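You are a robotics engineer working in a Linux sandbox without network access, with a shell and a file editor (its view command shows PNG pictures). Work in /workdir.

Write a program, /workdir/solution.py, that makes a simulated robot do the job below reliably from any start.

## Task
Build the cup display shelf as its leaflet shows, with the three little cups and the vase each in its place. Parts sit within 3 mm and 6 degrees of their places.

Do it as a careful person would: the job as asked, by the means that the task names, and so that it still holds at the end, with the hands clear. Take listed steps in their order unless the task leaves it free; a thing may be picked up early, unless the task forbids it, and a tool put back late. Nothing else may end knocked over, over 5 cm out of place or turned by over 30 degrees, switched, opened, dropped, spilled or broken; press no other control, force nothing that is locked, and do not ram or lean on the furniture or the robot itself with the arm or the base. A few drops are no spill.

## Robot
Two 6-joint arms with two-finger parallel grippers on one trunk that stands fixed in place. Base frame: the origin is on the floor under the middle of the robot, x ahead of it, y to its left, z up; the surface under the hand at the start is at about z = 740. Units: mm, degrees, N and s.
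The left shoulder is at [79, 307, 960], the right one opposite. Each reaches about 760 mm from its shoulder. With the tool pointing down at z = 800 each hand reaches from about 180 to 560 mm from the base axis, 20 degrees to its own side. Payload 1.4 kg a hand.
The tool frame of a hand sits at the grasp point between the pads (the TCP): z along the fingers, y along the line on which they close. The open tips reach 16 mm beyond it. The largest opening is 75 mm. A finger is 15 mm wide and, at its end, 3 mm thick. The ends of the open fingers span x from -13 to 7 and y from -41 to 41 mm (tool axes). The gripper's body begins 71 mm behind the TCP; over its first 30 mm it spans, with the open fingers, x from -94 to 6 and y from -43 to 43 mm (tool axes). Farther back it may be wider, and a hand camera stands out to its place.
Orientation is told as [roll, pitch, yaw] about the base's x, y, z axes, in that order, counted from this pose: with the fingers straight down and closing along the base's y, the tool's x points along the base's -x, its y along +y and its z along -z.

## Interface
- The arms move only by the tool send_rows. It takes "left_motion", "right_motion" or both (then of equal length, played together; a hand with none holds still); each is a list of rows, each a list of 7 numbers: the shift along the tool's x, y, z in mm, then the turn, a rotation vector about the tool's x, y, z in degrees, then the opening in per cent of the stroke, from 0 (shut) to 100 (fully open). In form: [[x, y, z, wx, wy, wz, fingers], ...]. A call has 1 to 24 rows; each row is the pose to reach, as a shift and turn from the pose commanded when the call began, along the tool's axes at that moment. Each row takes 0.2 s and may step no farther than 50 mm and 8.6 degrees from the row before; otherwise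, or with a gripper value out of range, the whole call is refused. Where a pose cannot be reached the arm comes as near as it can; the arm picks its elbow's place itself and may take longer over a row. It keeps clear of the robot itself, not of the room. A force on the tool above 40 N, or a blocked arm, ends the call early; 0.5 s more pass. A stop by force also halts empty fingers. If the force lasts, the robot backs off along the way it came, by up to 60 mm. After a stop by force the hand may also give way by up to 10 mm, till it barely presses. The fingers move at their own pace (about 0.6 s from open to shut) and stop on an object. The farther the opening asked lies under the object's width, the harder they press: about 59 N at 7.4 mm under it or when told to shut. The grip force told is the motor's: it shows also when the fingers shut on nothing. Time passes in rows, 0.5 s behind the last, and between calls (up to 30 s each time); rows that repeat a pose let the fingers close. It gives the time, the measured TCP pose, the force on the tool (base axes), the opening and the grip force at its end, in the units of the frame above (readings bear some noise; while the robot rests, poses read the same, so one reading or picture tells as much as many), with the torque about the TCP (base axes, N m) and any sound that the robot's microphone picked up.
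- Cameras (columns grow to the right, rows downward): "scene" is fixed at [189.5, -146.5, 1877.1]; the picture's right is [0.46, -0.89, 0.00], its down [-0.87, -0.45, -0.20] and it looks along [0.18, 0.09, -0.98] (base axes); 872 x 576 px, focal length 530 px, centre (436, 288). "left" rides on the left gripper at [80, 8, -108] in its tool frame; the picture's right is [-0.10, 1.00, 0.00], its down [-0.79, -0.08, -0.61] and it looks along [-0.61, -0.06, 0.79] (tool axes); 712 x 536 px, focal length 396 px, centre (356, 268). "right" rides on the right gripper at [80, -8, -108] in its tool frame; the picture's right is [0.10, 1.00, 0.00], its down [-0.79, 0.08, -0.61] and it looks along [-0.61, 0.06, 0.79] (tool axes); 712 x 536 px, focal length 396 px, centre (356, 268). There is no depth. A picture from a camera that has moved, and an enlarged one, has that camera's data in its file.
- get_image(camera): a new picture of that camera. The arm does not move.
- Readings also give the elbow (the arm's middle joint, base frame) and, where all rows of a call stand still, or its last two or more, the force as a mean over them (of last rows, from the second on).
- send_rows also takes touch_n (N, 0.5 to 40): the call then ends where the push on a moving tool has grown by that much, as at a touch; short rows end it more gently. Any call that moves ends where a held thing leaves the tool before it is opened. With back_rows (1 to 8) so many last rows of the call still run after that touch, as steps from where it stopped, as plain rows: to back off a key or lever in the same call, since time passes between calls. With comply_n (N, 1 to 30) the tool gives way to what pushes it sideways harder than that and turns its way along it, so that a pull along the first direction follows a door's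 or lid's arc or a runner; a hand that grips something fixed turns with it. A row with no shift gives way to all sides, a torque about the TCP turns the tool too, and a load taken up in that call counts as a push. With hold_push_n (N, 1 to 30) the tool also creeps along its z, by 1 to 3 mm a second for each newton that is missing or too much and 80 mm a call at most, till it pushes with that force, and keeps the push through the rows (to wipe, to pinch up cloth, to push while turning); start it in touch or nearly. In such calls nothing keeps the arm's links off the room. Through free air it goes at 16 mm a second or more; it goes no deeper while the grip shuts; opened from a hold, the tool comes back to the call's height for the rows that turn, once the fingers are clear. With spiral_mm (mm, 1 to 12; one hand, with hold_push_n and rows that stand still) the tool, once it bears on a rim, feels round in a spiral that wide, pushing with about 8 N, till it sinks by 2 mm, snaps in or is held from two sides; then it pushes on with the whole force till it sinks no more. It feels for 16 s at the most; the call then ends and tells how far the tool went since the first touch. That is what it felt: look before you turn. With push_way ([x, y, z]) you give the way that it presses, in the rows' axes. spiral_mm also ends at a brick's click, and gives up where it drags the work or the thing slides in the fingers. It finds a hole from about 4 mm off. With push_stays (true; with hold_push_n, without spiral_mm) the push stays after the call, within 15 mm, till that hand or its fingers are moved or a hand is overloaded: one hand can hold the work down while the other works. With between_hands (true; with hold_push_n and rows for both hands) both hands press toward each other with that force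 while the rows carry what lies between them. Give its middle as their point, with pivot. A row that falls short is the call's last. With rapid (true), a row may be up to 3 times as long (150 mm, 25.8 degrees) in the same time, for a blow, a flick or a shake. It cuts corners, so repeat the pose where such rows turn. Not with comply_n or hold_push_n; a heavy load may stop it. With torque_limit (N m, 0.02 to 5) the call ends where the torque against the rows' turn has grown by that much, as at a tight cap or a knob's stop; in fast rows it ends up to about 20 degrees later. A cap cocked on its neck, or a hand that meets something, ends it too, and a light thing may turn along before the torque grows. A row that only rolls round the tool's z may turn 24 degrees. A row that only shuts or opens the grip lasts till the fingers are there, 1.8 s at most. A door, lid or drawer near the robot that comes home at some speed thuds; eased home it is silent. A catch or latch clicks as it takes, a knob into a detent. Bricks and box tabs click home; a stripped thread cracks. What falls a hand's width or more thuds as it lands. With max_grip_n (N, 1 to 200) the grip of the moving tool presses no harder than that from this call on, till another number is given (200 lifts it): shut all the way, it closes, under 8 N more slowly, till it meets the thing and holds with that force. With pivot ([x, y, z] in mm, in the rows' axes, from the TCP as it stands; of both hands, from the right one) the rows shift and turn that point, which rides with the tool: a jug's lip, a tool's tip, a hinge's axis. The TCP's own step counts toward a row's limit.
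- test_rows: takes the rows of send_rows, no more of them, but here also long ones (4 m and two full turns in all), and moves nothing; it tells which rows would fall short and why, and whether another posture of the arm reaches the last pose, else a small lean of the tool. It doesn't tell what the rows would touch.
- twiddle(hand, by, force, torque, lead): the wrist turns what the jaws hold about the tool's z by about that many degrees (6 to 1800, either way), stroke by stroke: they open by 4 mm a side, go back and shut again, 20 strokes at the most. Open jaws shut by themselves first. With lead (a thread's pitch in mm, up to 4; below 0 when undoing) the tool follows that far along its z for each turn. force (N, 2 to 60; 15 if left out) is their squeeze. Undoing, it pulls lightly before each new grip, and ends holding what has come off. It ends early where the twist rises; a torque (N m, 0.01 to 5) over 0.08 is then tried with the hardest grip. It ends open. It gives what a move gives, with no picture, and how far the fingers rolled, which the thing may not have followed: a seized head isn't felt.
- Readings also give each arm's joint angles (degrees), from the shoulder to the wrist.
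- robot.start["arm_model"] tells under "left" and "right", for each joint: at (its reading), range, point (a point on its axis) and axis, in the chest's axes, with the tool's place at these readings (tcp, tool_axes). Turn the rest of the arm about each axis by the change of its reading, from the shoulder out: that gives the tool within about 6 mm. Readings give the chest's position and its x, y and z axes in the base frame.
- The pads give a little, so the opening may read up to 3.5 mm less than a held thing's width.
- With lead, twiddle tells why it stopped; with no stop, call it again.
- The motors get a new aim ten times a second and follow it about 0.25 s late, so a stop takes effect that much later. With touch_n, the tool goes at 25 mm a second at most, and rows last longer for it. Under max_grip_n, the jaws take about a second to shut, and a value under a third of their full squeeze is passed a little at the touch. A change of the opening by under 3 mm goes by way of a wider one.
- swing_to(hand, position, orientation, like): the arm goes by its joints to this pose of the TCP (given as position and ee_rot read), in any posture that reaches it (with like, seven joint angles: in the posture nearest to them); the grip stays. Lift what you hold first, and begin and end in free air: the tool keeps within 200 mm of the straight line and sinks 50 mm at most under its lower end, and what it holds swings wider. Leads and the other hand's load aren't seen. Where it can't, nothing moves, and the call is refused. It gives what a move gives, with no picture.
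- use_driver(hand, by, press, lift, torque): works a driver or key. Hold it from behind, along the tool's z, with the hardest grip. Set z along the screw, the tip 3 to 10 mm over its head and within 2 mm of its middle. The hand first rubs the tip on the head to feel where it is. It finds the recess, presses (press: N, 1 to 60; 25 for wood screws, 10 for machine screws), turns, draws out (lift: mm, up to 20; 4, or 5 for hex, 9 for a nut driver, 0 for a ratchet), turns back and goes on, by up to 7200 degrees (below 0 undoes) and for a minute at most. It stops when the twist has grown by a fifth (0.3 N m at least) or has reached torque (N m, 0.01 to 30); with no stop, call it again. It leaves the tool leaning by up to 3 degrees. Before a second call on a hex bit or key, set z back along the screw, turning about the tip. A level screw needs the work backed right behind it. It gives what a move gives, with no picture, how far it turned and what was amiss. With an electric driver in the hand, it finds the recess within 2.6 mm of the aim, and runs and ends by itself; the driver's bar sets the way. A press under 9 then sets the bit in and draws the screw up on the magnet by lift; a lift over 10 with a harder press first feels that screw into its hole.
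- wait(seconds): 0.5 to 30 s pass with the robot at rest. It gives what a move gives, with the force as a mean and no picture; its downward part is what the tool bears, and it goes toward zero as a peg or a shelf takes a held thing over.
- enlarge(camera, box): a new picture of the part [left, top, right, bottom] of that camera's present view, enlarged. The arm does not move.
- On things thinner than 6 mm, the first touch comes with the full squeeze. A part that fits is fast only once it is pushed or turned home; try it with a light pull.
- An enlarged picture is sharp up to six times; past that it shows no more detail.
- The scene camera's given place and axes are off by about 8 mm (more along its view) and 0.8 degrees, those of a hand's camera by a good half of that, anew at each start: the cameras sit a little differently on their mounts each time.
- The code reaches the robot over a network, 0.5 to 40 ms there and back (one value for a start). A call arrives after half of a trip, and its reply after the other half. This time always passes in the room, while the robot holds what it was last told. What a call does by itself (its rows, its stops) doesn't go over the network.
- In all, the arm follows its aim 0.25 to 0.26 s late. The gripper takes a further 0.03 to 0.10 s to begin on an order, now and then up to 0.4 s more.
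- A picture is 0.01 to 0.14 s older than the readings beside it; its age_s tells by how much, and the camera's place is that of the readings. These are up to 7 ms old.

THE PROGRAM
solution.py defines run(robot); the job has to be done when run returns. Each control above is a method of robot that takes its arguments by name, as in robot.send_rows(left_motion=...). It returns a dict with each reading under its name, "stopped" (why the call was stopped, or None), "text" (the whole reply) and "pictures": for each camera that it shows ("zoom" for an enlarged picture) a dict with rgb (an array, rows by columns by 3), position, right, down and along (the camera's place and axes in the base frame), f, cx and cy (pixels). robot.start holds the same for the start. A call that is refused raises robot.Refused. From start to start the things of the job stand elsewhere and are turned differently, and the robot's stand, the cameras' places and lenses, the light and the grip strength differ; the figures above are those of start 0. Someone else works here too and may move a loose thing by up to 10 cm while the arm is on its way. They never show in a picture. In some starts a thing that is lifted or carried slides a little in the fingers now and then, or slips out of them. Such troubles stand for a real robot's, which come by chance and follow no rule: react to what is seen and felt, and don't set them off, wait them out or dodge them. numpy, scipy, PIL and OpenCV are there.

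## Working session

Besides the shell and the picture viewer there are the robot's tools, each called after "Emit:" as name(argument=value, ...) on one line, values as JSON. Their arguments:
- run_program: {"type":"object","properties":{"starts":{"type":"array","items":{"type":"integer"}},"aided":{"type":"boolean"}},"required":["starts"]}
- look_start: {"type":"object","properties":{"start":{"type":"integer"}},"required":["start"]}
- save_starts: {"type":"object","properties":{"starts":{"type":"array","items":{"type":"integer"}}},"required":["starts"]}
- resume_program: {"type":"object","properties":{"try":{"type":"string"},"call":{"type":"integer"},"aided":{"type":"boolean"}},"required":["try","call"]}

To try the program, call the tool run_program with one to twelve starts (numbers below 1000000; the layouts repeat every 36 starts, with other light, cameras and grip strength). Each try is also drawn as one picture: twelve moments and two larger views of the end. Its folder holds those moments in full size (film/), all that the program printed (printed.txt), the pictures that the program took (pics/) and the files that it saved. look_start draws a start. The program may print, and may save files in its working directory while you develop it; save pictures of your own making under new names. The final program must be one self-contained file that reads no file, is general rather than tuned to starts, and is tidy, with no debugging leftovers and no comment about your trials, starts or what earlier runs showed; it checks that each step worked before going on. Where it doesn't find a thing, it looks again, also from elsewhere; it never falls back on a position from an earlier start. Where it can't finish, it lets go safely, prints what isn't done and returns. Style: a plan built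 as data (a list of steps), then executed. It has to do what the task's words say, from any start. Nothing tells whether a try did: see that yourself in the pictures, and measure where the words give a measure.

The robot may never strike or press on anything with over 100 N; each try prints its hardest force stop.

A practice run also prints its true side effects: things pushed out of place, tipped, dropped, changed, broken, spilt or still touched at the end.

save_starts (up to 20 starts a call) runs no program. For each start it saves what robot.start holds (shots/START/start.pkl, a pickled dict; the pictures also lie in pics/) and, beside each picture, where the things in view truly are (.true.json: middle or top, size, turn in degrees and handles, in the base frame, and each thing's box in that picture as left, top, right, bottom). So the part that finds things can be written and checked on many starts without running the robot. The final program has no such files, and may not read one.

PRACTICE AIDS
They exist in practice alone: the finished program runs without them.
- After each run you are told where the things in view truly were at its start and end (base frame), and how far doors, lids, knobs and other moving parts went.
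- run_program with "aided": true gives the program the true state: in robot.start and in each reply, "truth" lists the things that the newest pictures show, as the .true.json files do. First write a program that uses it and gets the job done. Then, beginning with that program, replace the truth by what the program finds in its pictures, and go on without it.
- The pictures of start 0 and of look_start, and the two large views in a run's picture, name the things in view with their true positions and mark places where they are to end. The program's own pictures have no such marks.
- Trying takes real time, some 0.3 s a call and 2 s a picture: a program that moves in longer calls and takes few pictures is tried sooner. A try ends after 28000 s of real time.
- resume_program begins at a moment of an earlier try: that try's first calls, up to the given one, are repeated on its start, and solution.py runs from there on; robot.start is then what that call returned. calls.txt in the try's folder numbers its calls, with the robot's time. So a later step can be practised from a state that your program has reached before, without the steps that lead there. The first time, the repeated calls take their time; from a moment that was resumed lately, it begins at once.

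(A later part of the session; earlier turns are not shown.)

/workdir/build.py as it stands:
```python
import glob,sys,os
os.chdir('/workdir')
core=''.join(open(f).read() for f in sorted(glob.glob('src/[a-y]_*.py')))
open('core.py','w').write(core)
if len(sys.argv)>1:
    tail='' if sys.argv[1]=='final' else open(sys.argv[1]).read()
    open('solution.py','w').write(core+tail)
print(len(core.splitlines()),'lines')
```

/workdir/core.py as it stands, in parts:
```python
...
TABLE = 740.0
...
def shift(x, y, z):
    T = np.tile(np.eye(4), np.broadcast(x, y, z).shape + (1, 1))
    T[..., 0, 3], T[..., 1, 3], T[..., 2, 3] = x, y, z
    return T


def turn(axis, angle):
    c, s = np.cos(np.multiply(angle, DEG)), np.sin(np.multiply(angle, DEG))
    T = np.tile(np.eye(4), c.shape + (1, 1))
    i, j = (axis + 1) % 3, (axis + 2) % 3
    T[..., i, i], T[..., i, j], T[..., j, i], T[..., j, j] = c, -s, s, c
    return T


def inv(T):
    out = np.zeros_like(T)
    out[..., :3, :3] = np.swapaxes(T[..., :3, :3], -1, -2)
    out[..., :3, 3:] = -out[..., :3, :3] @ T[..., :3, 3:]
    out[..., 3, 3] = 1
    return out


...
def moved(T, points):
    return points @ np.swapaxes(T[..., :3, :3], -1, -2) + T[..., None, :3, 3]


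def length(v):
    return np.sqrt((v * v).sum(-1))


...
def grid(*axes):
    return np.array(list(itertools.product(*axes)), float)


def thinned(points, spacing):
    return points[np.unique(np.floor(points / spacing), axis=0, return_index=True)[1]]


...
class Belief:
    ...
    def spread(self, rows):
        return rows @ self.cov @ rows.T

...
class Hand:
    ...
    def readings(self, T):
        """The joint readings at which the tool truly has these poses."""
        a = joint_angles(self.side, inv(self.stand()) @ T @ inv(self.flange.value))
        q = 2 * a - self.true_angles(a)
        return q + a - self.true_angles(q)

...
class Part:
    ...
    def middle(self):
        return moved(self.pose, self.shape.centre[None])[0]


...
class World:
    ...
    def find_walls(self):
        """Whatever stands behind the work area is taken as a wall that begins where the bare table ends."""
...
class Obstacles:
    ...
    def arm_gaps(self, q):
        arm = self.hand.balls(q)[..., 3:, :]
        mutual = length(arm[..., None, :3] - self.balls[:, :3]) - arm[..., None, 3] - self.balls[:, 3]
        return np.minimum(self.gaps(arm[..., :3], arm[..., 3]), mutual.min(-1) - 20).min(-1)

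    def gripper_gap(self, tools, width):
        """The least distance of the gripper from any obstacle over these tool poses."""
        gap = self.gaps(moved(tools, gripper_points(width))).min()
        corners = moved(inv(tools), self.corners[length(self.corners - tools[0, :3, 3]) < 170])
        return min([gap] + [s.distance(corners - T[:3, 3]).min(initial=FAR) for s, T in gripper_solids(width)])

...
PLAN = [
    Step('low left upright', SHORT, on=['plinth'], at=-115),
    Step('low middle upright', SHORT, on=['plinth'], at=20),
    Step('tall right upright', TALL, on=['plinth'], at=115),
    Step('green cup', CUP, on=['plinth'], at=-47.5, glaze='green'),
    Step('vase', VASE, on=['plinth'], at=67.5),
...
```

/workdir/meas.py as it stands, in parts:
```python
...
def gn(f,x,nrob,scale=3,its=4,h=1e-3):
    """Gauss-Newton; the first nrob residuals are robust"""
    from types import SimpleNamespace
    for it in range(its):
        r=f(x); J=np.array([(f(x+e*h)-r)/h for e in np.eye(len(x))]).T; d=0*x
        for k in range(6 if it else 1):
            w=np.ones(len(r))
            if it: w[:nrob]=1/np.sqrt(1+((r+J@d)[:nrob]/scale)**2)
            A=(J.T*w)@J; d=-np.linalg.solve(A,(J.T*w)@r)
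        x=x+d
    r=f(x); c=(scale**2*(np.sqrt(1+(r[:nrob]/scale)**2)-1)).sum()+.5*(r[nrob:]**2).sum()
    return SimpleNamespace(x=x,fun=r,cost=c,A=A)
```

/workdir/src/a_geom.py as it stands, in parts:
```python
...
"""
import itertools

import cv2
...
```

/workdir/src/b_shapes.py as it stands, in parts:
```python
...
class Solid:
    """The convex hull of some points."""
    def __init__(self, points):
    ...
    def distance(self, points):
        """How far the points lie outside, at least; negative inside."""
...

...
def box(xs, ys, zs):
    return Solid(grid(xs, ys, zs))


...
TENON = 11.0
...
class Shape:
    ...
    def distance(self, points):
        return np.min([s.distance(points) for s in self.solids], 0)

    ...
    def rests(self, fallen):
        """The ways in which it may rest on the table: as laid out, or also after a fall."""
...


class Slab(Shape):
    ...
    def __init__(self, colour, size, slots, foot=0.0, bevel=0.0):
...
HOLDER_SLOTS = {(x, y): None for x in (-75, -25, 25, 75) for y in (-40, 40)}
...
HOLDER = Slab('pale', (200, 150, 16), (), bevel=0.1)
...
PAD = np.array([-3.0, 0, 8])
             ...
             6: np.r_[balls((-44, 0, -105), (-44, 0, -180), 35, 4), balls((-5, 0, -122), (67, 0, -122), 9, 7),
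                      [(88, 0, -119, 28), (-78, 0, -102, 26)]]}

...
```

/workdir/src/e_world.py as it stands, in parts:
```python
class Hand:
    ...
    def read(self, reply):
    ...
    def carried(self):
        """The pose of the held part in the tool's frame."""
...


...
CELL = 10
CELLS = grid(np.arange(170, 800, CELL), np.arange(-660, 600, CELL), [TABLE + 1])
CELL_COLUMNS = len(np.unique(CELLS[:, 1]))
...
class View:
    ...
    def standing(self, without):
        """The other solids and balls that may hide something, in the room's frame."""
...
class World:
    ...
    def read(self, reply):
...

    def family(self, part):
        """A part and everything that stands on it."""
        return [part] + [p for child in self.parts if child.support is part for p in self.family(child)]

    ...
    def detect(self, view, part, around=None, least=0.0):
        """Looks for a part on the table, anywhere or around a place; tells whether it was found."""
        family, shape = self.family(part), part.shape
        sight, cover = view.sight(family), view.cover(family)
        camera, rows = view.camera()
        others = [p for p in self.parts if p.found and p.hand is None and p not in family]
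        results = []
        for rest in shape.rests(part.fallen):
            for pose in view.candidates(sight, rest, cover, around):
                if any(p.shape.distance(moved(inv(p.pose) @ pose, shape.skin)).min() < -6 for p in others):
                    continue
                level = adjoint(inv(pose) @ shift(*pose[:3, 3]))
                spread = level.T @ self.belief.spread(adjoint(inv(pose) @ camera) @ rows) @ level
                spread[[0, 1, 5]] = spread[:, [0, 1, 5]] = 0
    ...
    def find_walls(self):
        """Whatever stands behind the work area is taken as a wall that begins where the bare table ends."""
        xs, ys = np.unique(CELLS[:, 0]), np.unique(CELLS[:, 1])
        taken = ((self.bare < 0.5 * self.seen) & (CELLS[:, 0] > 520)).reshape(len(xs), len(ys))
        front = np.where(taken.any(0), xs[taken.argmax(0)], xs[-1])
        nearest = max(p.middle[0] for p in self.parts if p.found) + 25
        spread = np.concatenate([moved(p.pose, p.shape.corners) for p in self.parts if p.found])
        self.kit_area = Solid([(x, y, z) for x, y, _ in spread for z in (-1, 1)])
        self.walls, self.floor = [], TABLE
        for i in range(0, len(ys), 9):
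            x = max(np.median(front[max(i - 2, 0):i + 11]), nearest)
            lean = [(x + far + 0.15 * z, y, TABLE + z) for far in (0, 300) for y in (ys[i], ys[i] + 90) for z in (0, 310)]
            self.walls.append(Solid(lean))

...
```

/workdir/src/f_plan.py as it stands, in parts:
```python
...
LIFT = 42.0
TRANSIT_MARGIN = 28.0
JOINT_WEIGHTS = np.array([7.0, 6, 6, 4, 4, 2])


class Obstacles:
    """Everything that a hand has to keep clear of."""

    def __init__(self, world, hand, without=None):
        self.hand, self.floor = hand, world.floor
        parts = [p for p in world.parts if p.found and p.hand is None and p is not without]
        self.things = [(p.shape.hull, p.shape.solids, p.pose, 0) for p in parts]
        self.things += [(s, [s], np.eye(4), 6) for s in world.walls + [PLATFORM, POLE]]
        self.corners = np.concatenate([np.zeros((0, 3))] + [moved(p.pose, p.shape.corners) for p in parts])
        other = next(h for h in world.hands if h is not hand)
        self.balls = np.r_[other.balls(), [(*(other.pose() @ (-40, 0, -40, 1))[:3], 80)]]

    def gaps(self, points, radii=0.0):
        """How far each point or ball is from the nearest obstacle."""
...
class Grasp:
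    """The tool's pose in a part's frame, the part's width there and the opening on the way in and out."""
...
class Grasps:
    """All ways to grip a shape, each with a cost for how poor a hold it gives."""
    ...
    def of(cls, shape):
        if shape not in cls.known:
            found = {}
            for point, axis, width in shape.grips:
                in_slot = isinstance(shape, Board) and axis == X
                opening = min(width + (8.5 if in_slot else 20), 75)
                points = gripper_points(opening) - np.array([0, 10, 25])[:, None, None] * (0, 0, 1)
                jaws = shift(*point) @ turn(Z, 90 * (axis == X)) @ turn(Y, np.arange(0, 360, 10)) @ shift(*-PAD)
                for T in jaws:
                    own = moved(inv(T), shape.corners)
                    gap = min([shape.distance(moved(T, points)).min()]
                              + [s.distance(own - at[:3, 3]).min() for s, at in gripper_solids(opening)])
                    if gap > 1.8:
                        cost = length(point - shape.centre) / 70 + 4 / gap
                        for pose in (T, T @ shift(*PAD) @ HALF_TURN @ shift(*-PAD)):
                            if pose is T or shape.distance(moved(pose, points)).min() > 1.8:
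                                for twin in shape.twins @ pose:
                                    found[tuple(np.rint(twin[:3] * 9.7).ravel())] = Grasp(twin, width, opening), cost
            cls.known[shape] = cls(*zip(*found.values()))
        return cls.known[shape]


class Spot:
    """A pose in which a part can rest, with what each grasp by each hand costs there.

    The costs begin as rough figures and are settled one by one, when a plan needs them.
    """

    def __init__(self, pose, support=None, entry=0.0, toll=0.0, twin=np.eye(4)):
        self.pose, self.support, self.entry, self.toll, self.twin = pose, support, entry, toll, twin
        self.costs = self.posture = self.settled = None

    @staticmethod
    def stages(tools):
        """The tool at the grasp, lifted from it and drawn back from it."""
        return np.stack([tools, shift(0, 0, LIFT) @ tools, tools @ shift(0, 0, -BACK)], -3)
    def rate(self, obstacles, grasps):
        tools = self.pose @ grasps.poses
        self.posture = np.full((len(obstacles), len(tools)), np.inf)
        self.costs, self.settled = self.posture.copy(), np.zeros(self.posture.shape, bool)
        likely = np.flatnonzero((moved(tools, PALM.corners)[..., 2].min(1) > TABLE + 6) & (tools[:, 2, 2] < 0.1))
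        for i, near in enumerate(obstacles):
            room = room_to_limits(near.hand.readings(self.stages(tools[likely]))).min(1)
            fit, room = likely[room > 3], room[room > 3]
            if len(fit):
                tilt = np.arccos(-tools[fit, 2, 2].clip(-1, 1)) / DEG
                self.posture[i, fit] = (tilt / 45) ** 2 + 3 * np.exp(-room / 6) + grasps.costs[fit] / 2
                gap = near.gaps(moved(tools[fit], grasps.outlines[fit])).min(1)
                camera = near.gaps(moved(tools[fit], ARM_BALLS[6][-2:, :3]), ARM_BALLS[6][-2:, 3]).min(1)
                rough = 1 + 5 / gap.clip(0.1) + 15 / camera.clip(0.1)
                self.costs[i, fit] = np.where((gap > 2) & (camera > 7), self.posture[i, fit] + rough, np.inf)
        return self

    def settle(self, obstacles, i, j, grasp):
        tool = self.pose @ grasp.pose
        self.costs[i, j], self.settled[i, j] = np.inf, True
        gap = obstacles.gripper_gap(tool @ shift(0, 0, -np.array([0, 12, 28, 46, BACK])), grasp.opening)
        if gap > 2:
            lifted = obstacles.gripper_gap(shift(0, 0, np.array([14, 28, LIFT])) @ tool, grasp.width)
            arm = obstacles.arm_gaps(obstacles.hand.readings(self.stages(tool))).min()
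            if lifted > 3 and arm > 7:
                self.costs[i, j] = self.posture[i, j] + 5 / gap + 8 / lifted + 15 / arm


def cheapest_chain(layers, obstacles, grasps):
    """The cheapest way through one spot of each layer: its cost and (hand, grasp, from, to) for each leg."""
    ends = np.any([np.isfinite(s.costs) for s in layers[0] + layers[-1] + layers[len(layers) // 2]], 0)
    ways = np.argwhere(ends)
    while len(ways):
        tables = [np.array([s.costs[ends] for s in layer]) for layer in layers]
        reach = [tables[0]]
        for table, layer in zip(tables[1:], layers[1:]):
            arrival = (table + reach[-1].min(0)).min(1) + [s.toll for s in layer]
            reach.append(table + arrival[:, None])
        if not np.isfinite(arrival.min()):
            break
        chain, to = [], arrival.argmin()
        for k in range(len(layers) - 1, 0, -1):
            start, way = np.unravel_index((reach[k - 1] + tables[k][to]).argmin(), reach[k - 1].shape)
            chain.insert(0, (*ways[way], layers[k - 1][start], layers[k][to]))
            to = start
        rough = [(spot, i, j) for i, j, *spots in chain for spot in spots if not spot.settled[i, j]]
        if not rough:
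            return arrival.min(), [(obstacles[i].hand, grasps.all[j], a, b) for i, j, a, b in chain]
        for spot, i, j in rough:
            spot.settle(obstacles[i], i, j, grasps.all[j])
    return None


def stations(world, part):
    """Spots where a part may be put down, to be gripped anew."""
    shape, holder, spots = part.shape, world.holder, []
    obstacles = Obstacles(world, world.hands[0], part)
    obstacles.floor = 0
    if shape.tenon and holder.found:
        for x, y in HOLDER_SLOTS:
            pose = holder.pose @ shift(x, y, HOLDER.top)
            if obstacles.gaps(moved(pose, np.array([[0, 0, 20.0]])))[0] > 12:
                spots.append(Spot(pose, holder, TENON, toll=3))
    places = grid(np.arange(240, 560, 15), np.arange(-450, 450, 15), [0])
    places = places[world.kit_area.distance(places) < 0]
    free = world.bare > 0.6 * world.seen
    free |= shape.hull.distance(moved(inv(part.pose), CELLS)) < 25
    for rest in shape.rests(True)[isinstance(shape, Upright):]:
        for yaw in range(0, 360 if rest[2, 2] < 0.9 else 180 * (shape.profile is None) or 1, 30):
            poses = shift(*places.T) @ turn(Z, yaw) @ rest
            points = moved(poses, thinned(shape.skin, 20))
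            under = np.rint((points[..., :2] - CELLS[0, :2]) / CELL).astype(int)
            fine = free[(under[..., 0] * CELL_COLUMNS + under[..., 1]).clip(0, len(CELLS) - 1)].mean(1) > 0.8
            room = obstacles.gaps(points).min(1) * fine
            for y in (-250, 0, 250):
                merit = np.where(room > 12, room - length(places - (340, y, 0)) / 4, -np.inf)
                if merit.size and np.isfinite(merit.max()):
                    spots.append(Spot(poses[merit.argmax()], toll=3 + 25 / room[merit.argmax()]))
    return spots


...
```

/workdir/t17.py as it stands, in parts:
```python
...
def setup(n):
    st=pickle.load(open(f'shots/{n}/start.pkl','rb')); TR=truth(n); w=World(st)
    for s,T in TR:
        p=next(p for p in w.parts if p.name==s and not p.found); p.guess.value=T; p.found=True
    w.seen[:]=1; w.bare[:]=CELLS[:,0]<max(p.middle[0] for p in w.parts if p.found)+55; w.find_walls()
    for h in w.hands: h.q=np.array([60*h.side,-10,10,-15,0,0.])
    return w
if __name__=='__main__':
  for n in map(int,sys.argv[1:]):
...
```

View /workdir/tmp/m.png

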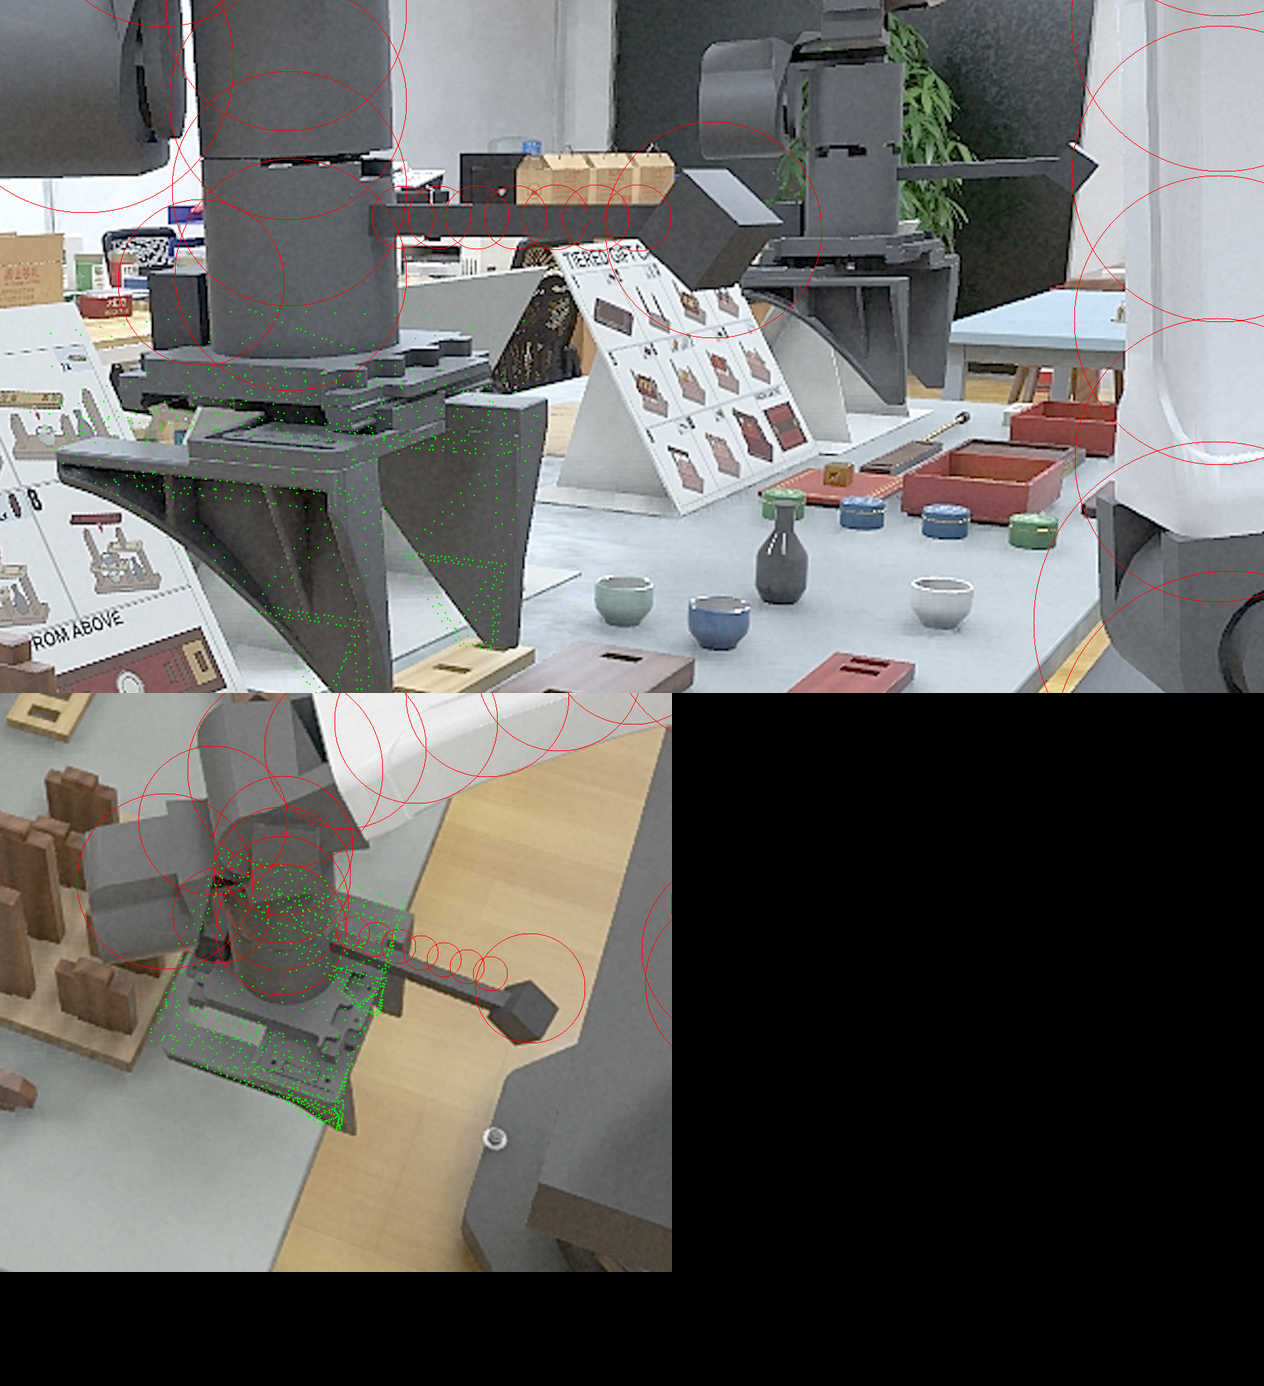

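```bash
cd /workdir; python - <<'E'
s=open('src/b_shapes.py').read()
s=s.replace("[(88, 0, -119, 28), (-78, 0, -102, 26)]","[(88, 0, -119, 24), (-78, 0, -102, 26)]")
open('src/b_shapes.py','w').write(s)
s=open('src/e_world.py').read()
s=s.replace('''        self.kit_area = Solid([(x, y, z) for x, y, _ in spread for z in (-1, 1)])
''','''        self.kit_area = box(*np.array([spread.min(0), spread.max(0)]).T[:2], (0, 2 * TABLE))
''')
s=s.replace('''    def family(self, part):''','''    def standing(self, without=None):
        """The parts whose places are known and that are not in a hand."""
        return [p for p in self.parts if p.found and p.hand is None and p is not without]

    def family(self, part):''')
s=s.replace("others = [p for p in self.parts if p.found and p.hand is None and p not in family]","others = [p for p in self.standing() if p not in family]")
open('src/e_world.py','w').write(s)
s=open('src/f_plan.py').read()
s=s.replace('''    def __init__(self, world, hand, without=None):
        self.hand, self.floor = hand, world.floor
        parts = [p for p in world.parts if p.found and p.hand is None and p is not without]
''','''    def __init__(self, world, hand, parts):
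        self.hand, self.floor = hand, world.floor
''')
s=s.replace('''np.arange(0, 360, 10)) @ shift(*-PAD)''','''angles) @ shift(*-PAD)''')
s=s.replace('''                jaws = shift(*point)''','''                angles = np.arange(130, 235, 5) if in_slot else np.arange(0, 360, 10)
                jaws = shift(*point)''')
s=s.replace('''        self.costs = self.posture = self.settled = None
''','''        self.costs = self.posture = self.settled = self.obstacles = self.grasps = None
''')
s=s.replace('''        tools = self.pose @ grasps.poses
        self.posture''','''        self.obstacles, self.grasps, tools = obstacles, grasps, self.pose @ grasps.poses
        self.posture''')
s=s.replace('''    def settle(self, obstacles, i, j, grasp):
        tool = self.pose @ grasp.pose
''','''    def settle(self, i, j):
        obstacles, grasp = self.obstacles[i], self.grasps.all[j]
        tool = self.pose @ grasp.pose
''')
s=s.replace("def cheapest_chain(layers, obstacles, grasps):","def cheapest_chain(*layers):")
s=s.replace("[(obstacles[i].hand, grasps.all[j], a, b) for i, j, a, b in chain]","[(a.obstacles[i].hand, a.grasps.all[j], a, b) for i, j, a, b in chain]")
s=s.replace("spot.settle(obstacles[i], i, j, grasps.all[j])","spot.settle(i, j)")
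a=s.index('def stations')
s=s[:a]+'''def stations(world, part, others):
    """Spots where a part may be put down, to be gripped anew."""
    shape, holder, spots = part.shape, world.holder, []
    obstacles = Obstacles(world, world.hands[0], others)
    obstacles.floor = 0
    if shape.tenon and holder.found:
        for x, y in HOLDER_SLOTS:
            pose = holder.pose @ shift(x, y, HOLDER.top)
            if obstacles.gaps(moved(pose, np.array([[0, 0, 20.0]])))[0] > 12:
                spots.append(Spot(pose, holder, TENON, toll=3))
    places = grid(np.arange(230, 600, 12), np.arange(-520, 520, 15), [0])
    bare = (world.bare > 0.6 * world.seen) | (world.seen == 0) & (world.kit_area.distance(CELLS) < 0)
    for rest in shape.rests(True)[isinstance(shape, Upright):]:
        for yaw in range(0, 360 if rest[2, 2] < 0.9 else 180 if shape.profile is None else 1, 30):
            poses = shift(*places.T) @ turn(Z, yaw) @ rest
            points = moved(poses, np.r_[thinned(shape.skin, 20), shape.hull.corners[::max(len(shape.hull.corners) // 8, 1)]])
            under = np.rint((points[..., :2] - CELLS[0, :2]) / CELL).astype(int)
            fine = bare[(under[..., 0] * CELL_COLUMNS + under[..., 1]).clip(0, len(CELLS) - 1)].mean(1) > 0.7
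            fine &= world.kit_area.distance(points).max(1) < 5
            if fine.any():
                poses, room = poses[fine], obstacles.gaps(points[fine]).min(1)
                merits = room - length(poses[:, :2, 3] - grid((320, 440), (-300, 0, 300))[:, None]) / 3 - 1e3 * (room < 9)
                spots += [Spot(poses[i], toll=3 + 25 / room[i]) for i in set(merits.argmax(1)) if room[i] >= 9]
    return spots


def plan_transfer(world, part, goal, others, later=None):
    """How to bring a part to the goal spot among the others: its cost and its legs, by way of stations if need be.

    With later, the part goes to a station now, and on to the goal only when those things stand round it.
    """
    if part.hand:
        hands, grasps = [part.hand], Grasps([Grasp(inv(part.hand.carried()), part.hand.width, part.hand.opening)], [0])
    else:
        hands, grasps = world.hands, Grasps.of(part.shape)

    def rated(spots, things):
        obstacles = [Obstacles(world, hand, things) for hand in hands]
        return [spot.rate(obstacles, grasps) for spot in spots]

    start = rated([Spot(part.pose, part.support)], others)
    if part.hand:
        start[0].costs[:], start[0].settled[:] = 0, True
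    goals = rated([Spot(goal.pose @ T, goal.support, goal.entry, twin=T) for T in part.shape.twins], later or others)
    best = None if later else cheapest_chain(start, goals)
    if best is None or (best[0] > EASY and not part.hand):
        things = others + [thing for thing in later or () if thing not in others]
        stops = rated(stations(world, part, things), things)
        if stops and part.hand:
            return cheapest_chain(start, stops)
        for count in (1, 2) if stops else ():
            best = min(filter(None, (best, cheapest_chain(start, *[stops] * count, goals))), key=cost_of, default=None)
            if best:
                break
    return best


def cost_of(plan):
    return plan[0] if plan else np.inf
'''
s=s.replace("TRANSIT_MARGIN = 28.0\n","TRANSIT_MARGIN = 28.0\nEASY = 12.0\n")
open('src/f_plan.py','w').write(s)
s=open('t17.py').read()
s=s[:s.index("if __name__")]+'''from types import SimpleNamespace
tl=lambda T:np.degrees(np.arccos(-T[2,2]))
def show(plan): return '%.0f'%plan[0]+''.join('[%s w%.0f %.0f>%.0f]'%(h.name[0],g.width,tl(a.pose@g.pose),tl(b.pose@g.pose)) for h,g,a,b in plan[1])
if __name__=='__main__':
  for n in map(int,sys.argv[1:]):
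    w=setup(n); placed={'plinth':w.plinth}; out=[]; t0=time.time(); later=w.standing()
    for st in PLAN:
        goal=st.goal(placed); c=[p for p in later if p.shape is st.shape and isinstance(p,Part)]
        if st.glaze: c=c[:1]
        if not c: out.append(st.name+':missing'); continue
        t=time.time(); plan,p=min([(plan_transfer(w,p,goal,[x for x in later if x is not p]),p) for p in c],key=lambda x:cost_of(x[0]))
        later.remove(p); txt=st.name.replace('upright','').replace(' ','')[:7]+' '+(show(plan) if plan else 'none')
        if cost_of(plan)>EASY:
            e=plan_transfer(w,p,goal,w.standing(p),later)
            if cost_of(e)<cost_of(plan)-1:
                txt+=' EARLY '+show(e)+str(e[1][0][3].pose[:2,3].round()); p.guess.value=e[1][0][3].pose
            elif not plan: txt+=' FAIL!!!'
        t=time.time()-t
        if cost_of(plan)>7.5 or t>8: out.append(txt+('(%.0fs)'%t if t>5 else ''))
        placed[st.name]=SimpleNamespace(shape=p.shape,pose=goal.pose,n=len(placed)); later.append(placed[st.name])
    print(n,'%.0fs'%(time.time()-t0),' | '.join(out),flush=True)
'''
s=s.replace("SimpleNamespace(shape=p.shape,pose=goal.pose,n=len(placed))","Ghost(p.shape,goal.pose)").replace("from types import SimpleNamespace","class Ghost:\n    def __init__(s,a,b): s.shape,s.pose=a,b")
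open('t17.py','w').write(s)
E
python build.py; export OMP_NUM_THREADS=1
(timeout 550 python t17.py 0 1 2 3 8 9 10 11 12 > tmp/a.txt 2>&1 &  timeout 550 python t17.py 4 5 6 7 13 14 15 16 17 > tmp/b.txt 2>&1; wait); cat tmp/a.txt tmp/b.txt
```

```text
1447 lines
0 37s lowleft 3[l w12 20>20](11s) | four-sl none EARLY 22[l w34 35>35][l w34 20>20][350. 350.](6s) | top 8[l w12 0>0][r w12 30>30](8s)
1 27s four-sl 8[r w34 20>20] | bluecup none EARLY 9[r w45 10>10][r w45 0>0][ 266. -355.](18s) | right crest:missing
2 21s tallrig 8[l w12 60>60] | four-sl 8[l w34 35>35] | three-s none EARLY 17[r w47 25>25][r w56 20>20][ 410. -340.] | top 8[l w12 10>10][r w12 30>30] | rightcr 11[l w12 20>20][r w12 20>20]
3 10s four-sl 8[l w34 20>20]
8 13s three-s none EARLY 17[r w47 25>25][r w56 30>30][398. 155.] | rightcr 9[l w12 0>0][r w12 30>30]
9 8s 
10 7s 
11 22s three-s none EARLY 16[r w47 25>25][l w56 20>20][362. 170.](7s) | leftcre 10[l w12 10>10][r w12 20>20](6s)
12 14s four-sl 8[l w34 35>35] | three-s none EARLY 19[r w47 30>30][r w56 20>20][ 578. -175.] | rightcr 12[l w12 20>20][l w12 40>40]
4 22s 
5 36s lowleft 9[l w12 10>10][l w56 30>30](18s) | four-sl 9[l w34 35>35] | talllef 9[l w12 20>20][l w56 40>40](6s) | leftcre 11[l w56 10>10][r w12 40>40]
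6 10s four-sl 8[l w34 30>30]
7 24s four-sl 9[r w34 20>20] | white cup:missing | rightcr 11[r w12 10>10][r w12 20>20]
13 10s rightcr 11[l w56 30>30][r w12 20>20]
14 14s three-s 16[r w9 25>25][r w56 0>0](7s)
15 14s 
16 10s tallrig 8[l w12 70>70] | four-sl none EARLY 18[l w9 30>30][l w56 20>20][398. 410.]
17 32s tallrig 9[l w12 10>10][r w56 30>30](9s) | four-sl none FAIL!!! | three-s 8[r w56 20>20] | top 9[l w12 10>10][r w12 40>40](6s) | rightcr 14[l w12 40>40][r w12 40>40](6s)
```

```bash
cd /workdir; export OMP_NUM_THREADS=1; cat > t19.py <<'E'
from t17 import *
def report(w,p,spot,tag,things):
    G=Grasps.of(p.shape); O=[Obstacles(w,h,things) for h in w.hands]; spot.rate(O,G)
    ik=np.isfinite(spot.posture).sum(1); r=np.isfinite(spot.costs).sum(1)
    for i,j in np.argwhere(np.isfinite(spot.costs)): spot.settle(i,j)
    ok=np.argwhere(np.isfinite(spot.costs))
    d={}
    for i,j in ok: d.setdefault(('lr'[i],round(G.all[j].width)),[]).append(round(np.degrees(np.arccos(-(spot.pose@G.poses[j])[2,2]))))
    print(tag,spot.pose[:3,3].round(),round(np.degrees(np.arctan2(spot.pose[1,0],spot.pose[0,0]))),'ik',ik,'rough',r,{k:sorted(set(v)) for k,v in d.items()})
    return spot
if __name__=='__main__':
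    w=setup(17); p=w.parts[2]; print(p.name,[round(s.corners[:,0].min()) for s in w.walls][:3])
    s=report(w,p,Spot(p.pose),'start',w.standing(p))
    for i,j in np.argwhere(np.isfinite(s.posture)):
        g=s.grasps.all[j]; T=p.pose@g.pose; O=s.obstacles[i]; q=O.hand.readings(T)
        print(i,g.width,T[:3,3].round(),round(tl(T)),'gap %.0f arm %.0f'%(O.gripper_gap(T[None],g.opening),O.arm_gaps(q)),q.round())
    for x in stations(w,p,w.standing(p)): report(w,p,x,'st',w.standing(p))
E
python t19.py
```

```text
four-slot board [680, 680, 680]
start [607. 113. 740.] -100 ik [28 15] rough [7 0] {('l', 12): [25, 30, 35], ('l', 34): [30, 35], ('l', 9): [30, 35]}
0 8.599999999999994 [613. 191. 756.] 45 gap 3 arm -17 [-11.  53.  -0. -99.   1.   1.]
0 8.599999999999994 [613. 191. 756.] 40 gap 3 arm -17 [-11.  55.  -7. -88.   1.   1.]
0 8.599999999999994 [614. 191. 757.] 35 gap 3 arm -18 [-11.  58. -15. -78.   1.   1.]
0 8.599999999999994 [614. 191. 757.] 30 gap 3 arm -19 [-11.  62. -25. -67.   1.   1.]
0 8.599999999999994 [615. 191. 758.] 25 gap 3 arm -16 [-11.  67. -38. -55.   0.   1.]
0 33.6 [611. 179. 756.] 45 gap 3 arm -27 [-13.  53.  -1. -99.   2.   2.]
0 33.6 [611. 179. 756.] 40 gap 3 arm -30 [-13.  55.  -7. -88.   2.   2.]
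0 33.6 [611. 179. 757.] 35 gap 3 arm -30 [-13.  58. -16. -78.   2.   2.]
0 33.6 [612. 179. 757.] 30 gap 3 arm -24 [-13.  62. -25. -67.   1.   2.]
0 33.6 [612. 179. 758.] 25 gap 3 arm -18 [-13.  67. -38. -55.   1.   2.]
0 12.200000000000003 [609. 169. 756.] 45 gap 3 arm -20 [-14.  54.  -1. -98.   3.   3.]
0 12.200000000000003 [609. 168. 756.] 40 gap 3 arm -20 [-14.  55.  -8. -88.   3.   3.]
0 12.200000000000003 [610. 168. 757.] 35 gap 3 arm -19 [-14.  58. -16. -78.   2.   3.]
0 12.200000000000003 [610. 168. 757.] 30 gap 3 arm -18 [-14.  62. -26. -67.   2.   3.]
0 12.200000000000003 [611. 168. 758.] 25 gap 3 arm -14 [-14.  67. -38. -55.   2.   3.]
0 12.200000000000003 [590.  60. 756.] 45 gap 3 arm -5 [-27.  57.  -9. -93.  12.  12.]
0 12.200000000000003 [590.  60. 756.] 40 gap 3 arm 6 [-26.  59. -16. -83.  10.  13.]
0 12.200000000000003 [591.  60. 757.] 35 gap 3 arm 18 [-26.  63. -25. -72.   9.  13.]
0 12.200000000000003 [591.  60. 757.] 30 gap 3 arm 30 [-25.  67. -37. -60.   8.  13.]
0 12.200000000000003 [591.  60. 758.] 25 gap 3 arm 42 [-25.  75. -54. -46.   6.  14.]
0 33.6 [588.  50. 756.] 45 gap 3 arm -8 [-28.  58. -10. -92.  13.  13.]
0 33.6 [588.  50. 756.] 40 gap 3 arm 5 [-27.  60. -18. -82.  11.  14.]
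0 33.6 [589.  50. 757.] 35 gap 3 arm 18 [-27.  63. -27. -71.  10.  14.]
0 33.6 [589.  49. 757.] 30 gap 3 arm 30 [-27.  68. -39. -59.   8.  14.]
0 8.599999999999994 [586.  37. 756.] 45 gap 3 arm -8 [-29.  59. -12. -91.  14.  14.]
0 8.599999999999994 [586.  37. 756.] 40 gap 3 arm 5 [-29.  61. -20. -80.  12.  15.]
0 8.599999999999994 [586.  37. 757.] 35 gap 3 arm 18 [-28.  65. -29. -69.  10.  15.]
0 8.599999999999994 [587.  37. 757.] 30 gap 3 arm 30 [-28.  70. -42. -57.   9.  16.]
1 56 [606. 105. 752.] 70 gap 4 arm -53 [ 27.  87. -55. -92.  49.  24.]
1 56 [602.  85. 740.] 70 gap -8 arm -65 [ 26.  84. -46. -97.  50.  26.]
1 56 [602.  85. 750.] 80 gap 4 arm -78 [  24.   85.  -38. -120.   55.   14.]
1 56 [602.  85. 752.] 70 gap 4 arm -53 [ 26.  82. -44. -97.  50.  26.]
1 56 [599.  65. 741.] 60 gap -9 arm -38 [ 26.  82. -51. -78.  45.  35.]
1 56 [599.  65. 740.] 70 gap -8 arm -65 [  24.   80.  -38. -100.   51.   27.]
1 56 [599.  65. 750.] 80 gap 4 arm -78 [  23.   82.  -32. -123.   56.   15.]
1 56 [599.  65. 752.] 70 gap 4 arm -53 [  24.   78.  -37. -100.   51.   27.]
1 56 [599.  65. 753.] 60 gap 3 arm -26 [ 26.  80. -50. -77.  45.  35.]
1 56 [595.  46. 741.] 60 gap -9 arm -38 [ 24.  78. -42. -81.  46.  37.]
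1 56 [595.  45. 740.] 70 gap -8 arm -65 [  22.   77.  -31. -103.   53.   29.]
1 56 [595.  46. 750.] 80 gap 4 arm -78 [  21.   79.  -26. -125.   58.   16.]
1 56 [595.  45. 752.] 70 gap 4 arm -53 [  22.   75.  -30. -102.   53.   29.]
1 56 [595.  46. 753.] 60 gap 3 arm -26 [ 24.  76. -41. -80.  46.  37.]
1 8.599999999999994 [586.  37. 756.] 45 gap 3 arm -8 [ 38.  77. -52. -59. -32. -39.]
st [ 506. -280.  740.] 0 ik [  0 162] rough [ 0 74] {('r', 56): [10, 20], ('r', 9): [10, 15, 20, 25, 30, 35, 40, 45], ('r', 34): [10, 15, 20, 25, 30, 35, 40], ('r', 12): [10, 15, 20, 25, 30, 35, 40]}
st [ 362. -415.  740.] 0 ik [  0 172] rough [ 0 98] {('r', 56): [0, 10, 20, 30, 40], ('r', 9): [10, 15, 20, 25, 30, 35, 40, 45], ('r', 34): [10, 15, 20, 25, 30, 35, 40, 45], ('r', 12): [10, 15, 20, 25, 30, 35, 40, 45]}
st [566. 110. 740.] 30 ik [121  51] rough [21  2] {('l', 56): [20, 30, 40], ('l', 12): [10, 15], ('l', 34): [10, 15], ('l', 9): [10, 15], ('r', 56): [30, 40]}
st [ 362. -415.  740.] 30 ik [  0 214] rough [ 0 92] {('r', 56): [0, 10, 20, 30, 40], ('r', 9): [10, 15, 20, 25, 30], ('r', 34): [10, 15, 20, 25, 30, 35, 40, 45], ('r', 12): [10, 15, 20, 25, 30, 35, 40, 45]}
st [ 422. -310.  740.] 60 ik [  0 236] rough [ 0 86] {('r', 56): [0, 10, 20, 30, 40], ('r', 9): [10, 15, 20, 25, 30, 35, 40, 45], ('r', 34): [10, 15, 20, 25, 30, 35, 40], ('r', 12): [10, 15, 20, 25, 30]}
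st [578.  95. 740.] 60 ik [34 46] rough [16  2] {('l', 12): [20, 25, 30, 35, 40], ('l', 34): [20, 25, 30, 35, 40], ('l', 9): [20, 25, 30, 35, 40, 45], ('r', 56): [30], ('r', 9): [45]}
st [578. 110. 740.] 60 ik [38 43] rough [18  1] {('l', 12): [15, 20, 25, 30, 35, 40], ('l', 34): [15, 20, 25, 30, 35, 40], ('l', 9): [15, 20, 25, 30, 35, 40], ('r', 56): [30]}
st [ 350. -415.  740.] 60 ik [  0 248] rough [  0 114] {('r', 56): [0, 10, 20, 30, 40], ('r', 9): [10, 15, 20], ('r', 34): [10, 15, 20, 25], ('r', 12): [10, 15, 20, 25, 30, 35, 40, 45]}
st [326. -25. 740.] 90 ik [171 186] rough [50 57] {('l', 56): [0, 10, 20, 30, 40], ('l', 9): [10, 15], ('l', 34): [10, 15], ('l', 12): [10, 15], ('r', 56): [0, 10, 20, 30, 40], ('r', 9): [10, 15], ('r', 34): [10, 15], ('r', 12): [10, 15]}
st [302. 245. 740.] 90 ik [230  84] rough [92  8] {('l', 56): [0, 10, 20, 30, 40], ('r', 56): [20, 30, 40]}
st [ 422. -310.  740.] 90 ik [ 18 258] rough [ 0 73] {('r', 56): [0, 10, 20, 30], ('r', 9): [10, 15, 20, 25, 30, 35, 40, 45], ('r', 34): [10, 15, 20, 25, 30, 35, 40, 45], ('r', 12): [10, 15, 20, 25, 30, 35, 40, 45]}
st [ 302. -295.  740.] 90 ik [ 53 229] rough [ 4 45] {('l', 56): [30, 40], ('r', 56): [0, 10, 20, 30]}
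st [ 422. -400.  740.] 120 ik [  4 191] rough [ 0 83] {('r', 56): [0, 10, 20, 30], ('r', 9): [10, 15, 20, 25, 30, 35, 40, 45], ('r', 34): [10, 15, 20, 25, 30, 35, 40, 45], ('r', 12): [10, 15, 20, 25, 30, 35, 40, 45]}
st [578.  35. 740.] 120 ik [91 18] rough [17  6] {('l', 9): [10, 15, 20, 25, 30, 35], ('l', 34): [15, 20, 25, 30, 35], ('l', 12): [15, 20, 25, 30, 35], ('r', 9): [35], ('r', 34): [35], ('r', 12): [35]}
st [350. -40. 740.] 120 ik [164 260] rough [ 81 121] {('l', 56): [0, 10, 20, 30, 40], ('l', 9): [10, 15, 20, 25, 30, 35, 40, 45], ('l', 34): [10, 15, 20, 25, 30, 35, 40, 45], ('l', 12): [10, 15, 20, 25, 30, 35, 40, 45], ('r', 56): [0, 10, 20, 30, 40], ('r', 9): [10, 15, 20, 25, 30, 35, 40, 45], ('r', 34): [10, 15, 20, 25, 30, 35, 40, 45], ('r', 12): [10, 15, 20, 25, 30, 35, 40, 45]}
st [350. -70. 740.] 120 ik [139 260] rough [ 60 127] {('l', 56): [0, 10, 20, 30, 40], ('l', 9): [10, 15, 20, 25, 30], ('l', 34): [10, 15, 20, 25, 30], ('l', 12): [10, 15, 20, 25, 30, 35], ('r', 56): [0, 10, 20, 30, 40], ('r', 9): [10, 15, 20, 25, 30, 35, 40, 45], ('r', 34): [10, 15, 20, 25, 30, 35, 40, 45], ('r', 12): [10, 15, 20, 25, 30, 35, 40, 45]}
st [ 362. -385.  740.] 150 ik [  1 174] rough [  0 110] {('r', 56): [0, 10, 20, 30, 40], ('r', 9): [10, 15, 20, 25, 30, 35, 40, 45], ('r', 34): [10, 15, 20, 25, 30, 35, 40, 45], ('r', 12): [10, 15, 20, 25, 30, 35, 40, 45]}
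st [ 434. -430.  740.] 150 ik [  0 184] rough [  0 113] {('r', 56): [0, 10, 20, 30, 40], ('r', 9): [10, 15, 20, 25, 30, 35, 40, 45], ('r', 34): [10, 15, 20, 25, 30, 35, 40, 45], ('r', 12): [10, 15, 20, 25, 30, 35, 40, 45]}
st [ 374. -400.  740.] 150 ik [  0 179] rough [  0 111] {('r', 56): [0, 10, 20, 30, 40], ('r', 9): [10, 15, 20, 25, 30, 35, 40, 45], ('r', 34): [10, 15, 20, 25, 30, 35, 40, 45], ('r', 12): [10, 15, 20, 25, 30, 35, 40, 45]}
st [ 470. -265.  740.] 150 ik [ 24 170] rough [ 0 59] {('r', 56): [0, 10, 20, 30], ('r', 9): [10, 15, 20, 25, 30], ('r', 34): [10, 15, 20, 25, 30], ('r', 12): [10, 15, 20, 25, 30, 35, 40]}
```

```bash
cd /workdir; python - <<'E'
s=open('src/f_plan.py').read()
s=s.replace('''    The costs begin as rough figures and are settled one by one, when a plan needs them.
''','''    The costs begin as rough figures and are settled one by one, when a plan needs them.
    onward is the same spot at the time when the part is taken from it again.
''')
s=s.replace('''        self.costs = self.posture = self.settled = self.obstacles = self.grasps = None
''','''        self.costs = self.posture = self.settled = self.obstacles = self.grasps = None
        self.onward = self
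''')
a=s.index('def cheapest_chain'); b=s.index('def stations')
s=s[:a]+'''def cheapest_chain(*layers):
    """The cheapest way through one spot of each layer: its cost and (hand, grasp, from, to) for each leg."""
    useful = np.any([np.isfinite(spot.onward.costs) for layer in layers[:-1] for spot in layer], 0)
    ways = np.argwhere(useful)
    while len(ways):
        spent, leaving, arriving = np.zeros(1), [], []
        for here, there in zip(layers, layers[1:]):
            leaving.append(np.array([spot.onward.costs[useful] for spot in here]) + spent[:, None])
            arriving.append(np.array([spot.costs[useful] + spot.toll for spot in there]) + leaving[-1].min(0))
            spent = arriving[-1].min(1)
        if not np.isfinite(spent.min()):
            break
        chain, to = [], spent.argmin()
        for k in reversed(range(len(leaving))):
            way = arriving[k][to].argmin()
            start = leaving[k][:, way].argmin()
            chain.insert(0, (*ways[way], layers[k][start].onward, layers[k + 1][to]))
            to = start
        rough = [(spot, i, j) for i, j, *spots in chain for spot in spots if not spot.settled[i, j]]
        if not rough:
            return spent.min(), [(a.obstacles[i].hand, a.grasps.all[j], a, b) for i, j, a, b in chain]
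        for spot, i, j in rough:
            spot.settle(i, j)
    return None


'''+s[b:]
s=s.replace('''        things = others + [thing for thing in later or () if thing not in others]
        stops = rated(stations(world, part, things), things)
        if stops and part.hand:
            return cheapest_chain(start, stops)
        for count in (1, 2) if stops else ():
            best = min(filter(None, (best, cheapest_chain(start, *[stops] * count, goals))), key=cost_of, default=None)
            if best:
                break
    return best
''','''        stops = last = rated(stations(world, part, others), others)
        if not stops or part.hand:
            return cheapest_chain(start, stops) if stops else best
        if later:
            last = [copy.copy(spot) for spot in stops]
            for spot, onward in zip(last, rated([Spot(spot.pose) for spot in stops], later)):
                spot.onward = onward
        best = min(best, cheapest_chain(start, last, goals), key=cost_of) or cheapest_chain(start, stops, last, goals)
    return best
''')
s=s.replace('''.mean(1) > 0.7
            fine &= world.kit_area.distance(points).max(1) < 5
''','''.mean(1) > 0.85
''')
s=s.replace("grid((320, 440), (-300, 0, 300))","grid((300, 420), (-350, -120, 120, 350))")
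open('src/f_plan.py','w').write(s)
s=open('src/a_geom.py').read()
s=s.replace("import itertools\n","import copy\nimport itertools\n")
open('src/a_geom.py','w').write(s)
s=open('t17.py').read()
s=s.replace("w.bare[:]=CELLS[:,0]<max(p.middle[0] for p in w.parts if p.found)+55; w.find_walls()","w.bare[:]=CELLS[:,0]<max(p.middle[0] for p in w.parts if p.found)+55; w.find_walls(); w.bare[(CELLS[:,0]<w.kit_area.corners[:,0].min()-10)|(CELLS[:,1]>470)]=0")
s=s.replace("e[1][0][3]","e[1][-2][3]")
open('t17.py','w').write(s)
E
python build.py; export OMP_NUM_THREADS=1
(timeout 550 python t17.py 0 1 2 3 8 9 10 11 12 > tmp/a.txt 2>&1 &  timeout 550 python t17.py 4 5 6 7 13 14 15 16 17 > tmp/b.txt 2>&1; wait); cat tmp/a.txt tmp/b.txt
```

```text
1450 lines
0 40s lowleft 3[l w12 20>20](11s) | four-sl none EARLY 19[l w34 35>35][l w56 20>20][338. 440.](8s) | top 8[l w12 0>0][r w12 30>30](9s)
1 34s four-sl 8[r w34 20>20] | bluecup none EARLY 9[r w45 10>10][r w45 0>0][ 278. -355.](25s) | right crest:missing
2 25s tallrig 8[l w12 60>60] | four-sl 8[l w34 35>35] | three-s none EARLY 17[r w47 25>25][r w56 20>20][ 410. -340.] | top 8[l w12 10>10][r w12 30>30](6s) | rightcr 12[l w12 20>20][r w12 20>20]
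3 9s four-sl 8[l w34 20>20]
8 16s three-s none EARLY 17[r w47 25>25][r w56 30>30][362. 140.](5s) | rightcr 9[l w12 0>0][r w12 30>30]
9 8s 
10 8s 
11 26s three-s none EARLY 17[r w47 20>20][l w56 20>20][266. -40.](10s) | leftcre 10[l w12 0>0][r w12 20>20](7s)
12 15s four-sl 8[l w34 35>35] | three-s none EARLY 17[r w47 30>30][r w56 20>20][362.  20.] | rightcr 10[l w12 0>0][l w12 40>40]
4 22s 
5 39s lowleft 9[l w12 10>10][l w56 30>30](19s) | four-sl 9[l w34 35>35] | talllef 9[l w12 20>20][l w56 40>40](7s) | leftcre 11[l w56 10>10][r w12 40>40]
6 10s four-sl 8[l w34 30>30]
7 28s lowleft 3[l w12 30>30](9s) | lowmidd 3[l w12 30>30](9s) | four-sl 9[r w34 20>20] | white cup:missing | rightcr 11[r w12 10>10][r w12 20>20]
13 11s rightcr 12[l w56 30>30][r w12 30>30]
14 17s three-s 16[r w9 25>25][r w56 0>0](8s)
15 14s 
16 11s tallrig 8[l w12 70>70] | four-sl none EARLY 18[l w9 30>30][l w56 20>20][398. 410.]
17 39s tallrig 9[l w12 10>10][r w56 30>30](11s) | four-sl none EARLY 17[l w12 30>30][r w56 0>0][326. -85.](6s) | three-s 8[r w56 20>20] | top 9[l w12 10>10][r w12 40>40](8s) | rightcr 12[l w12 30>30][r w12 30>30](7s)
```

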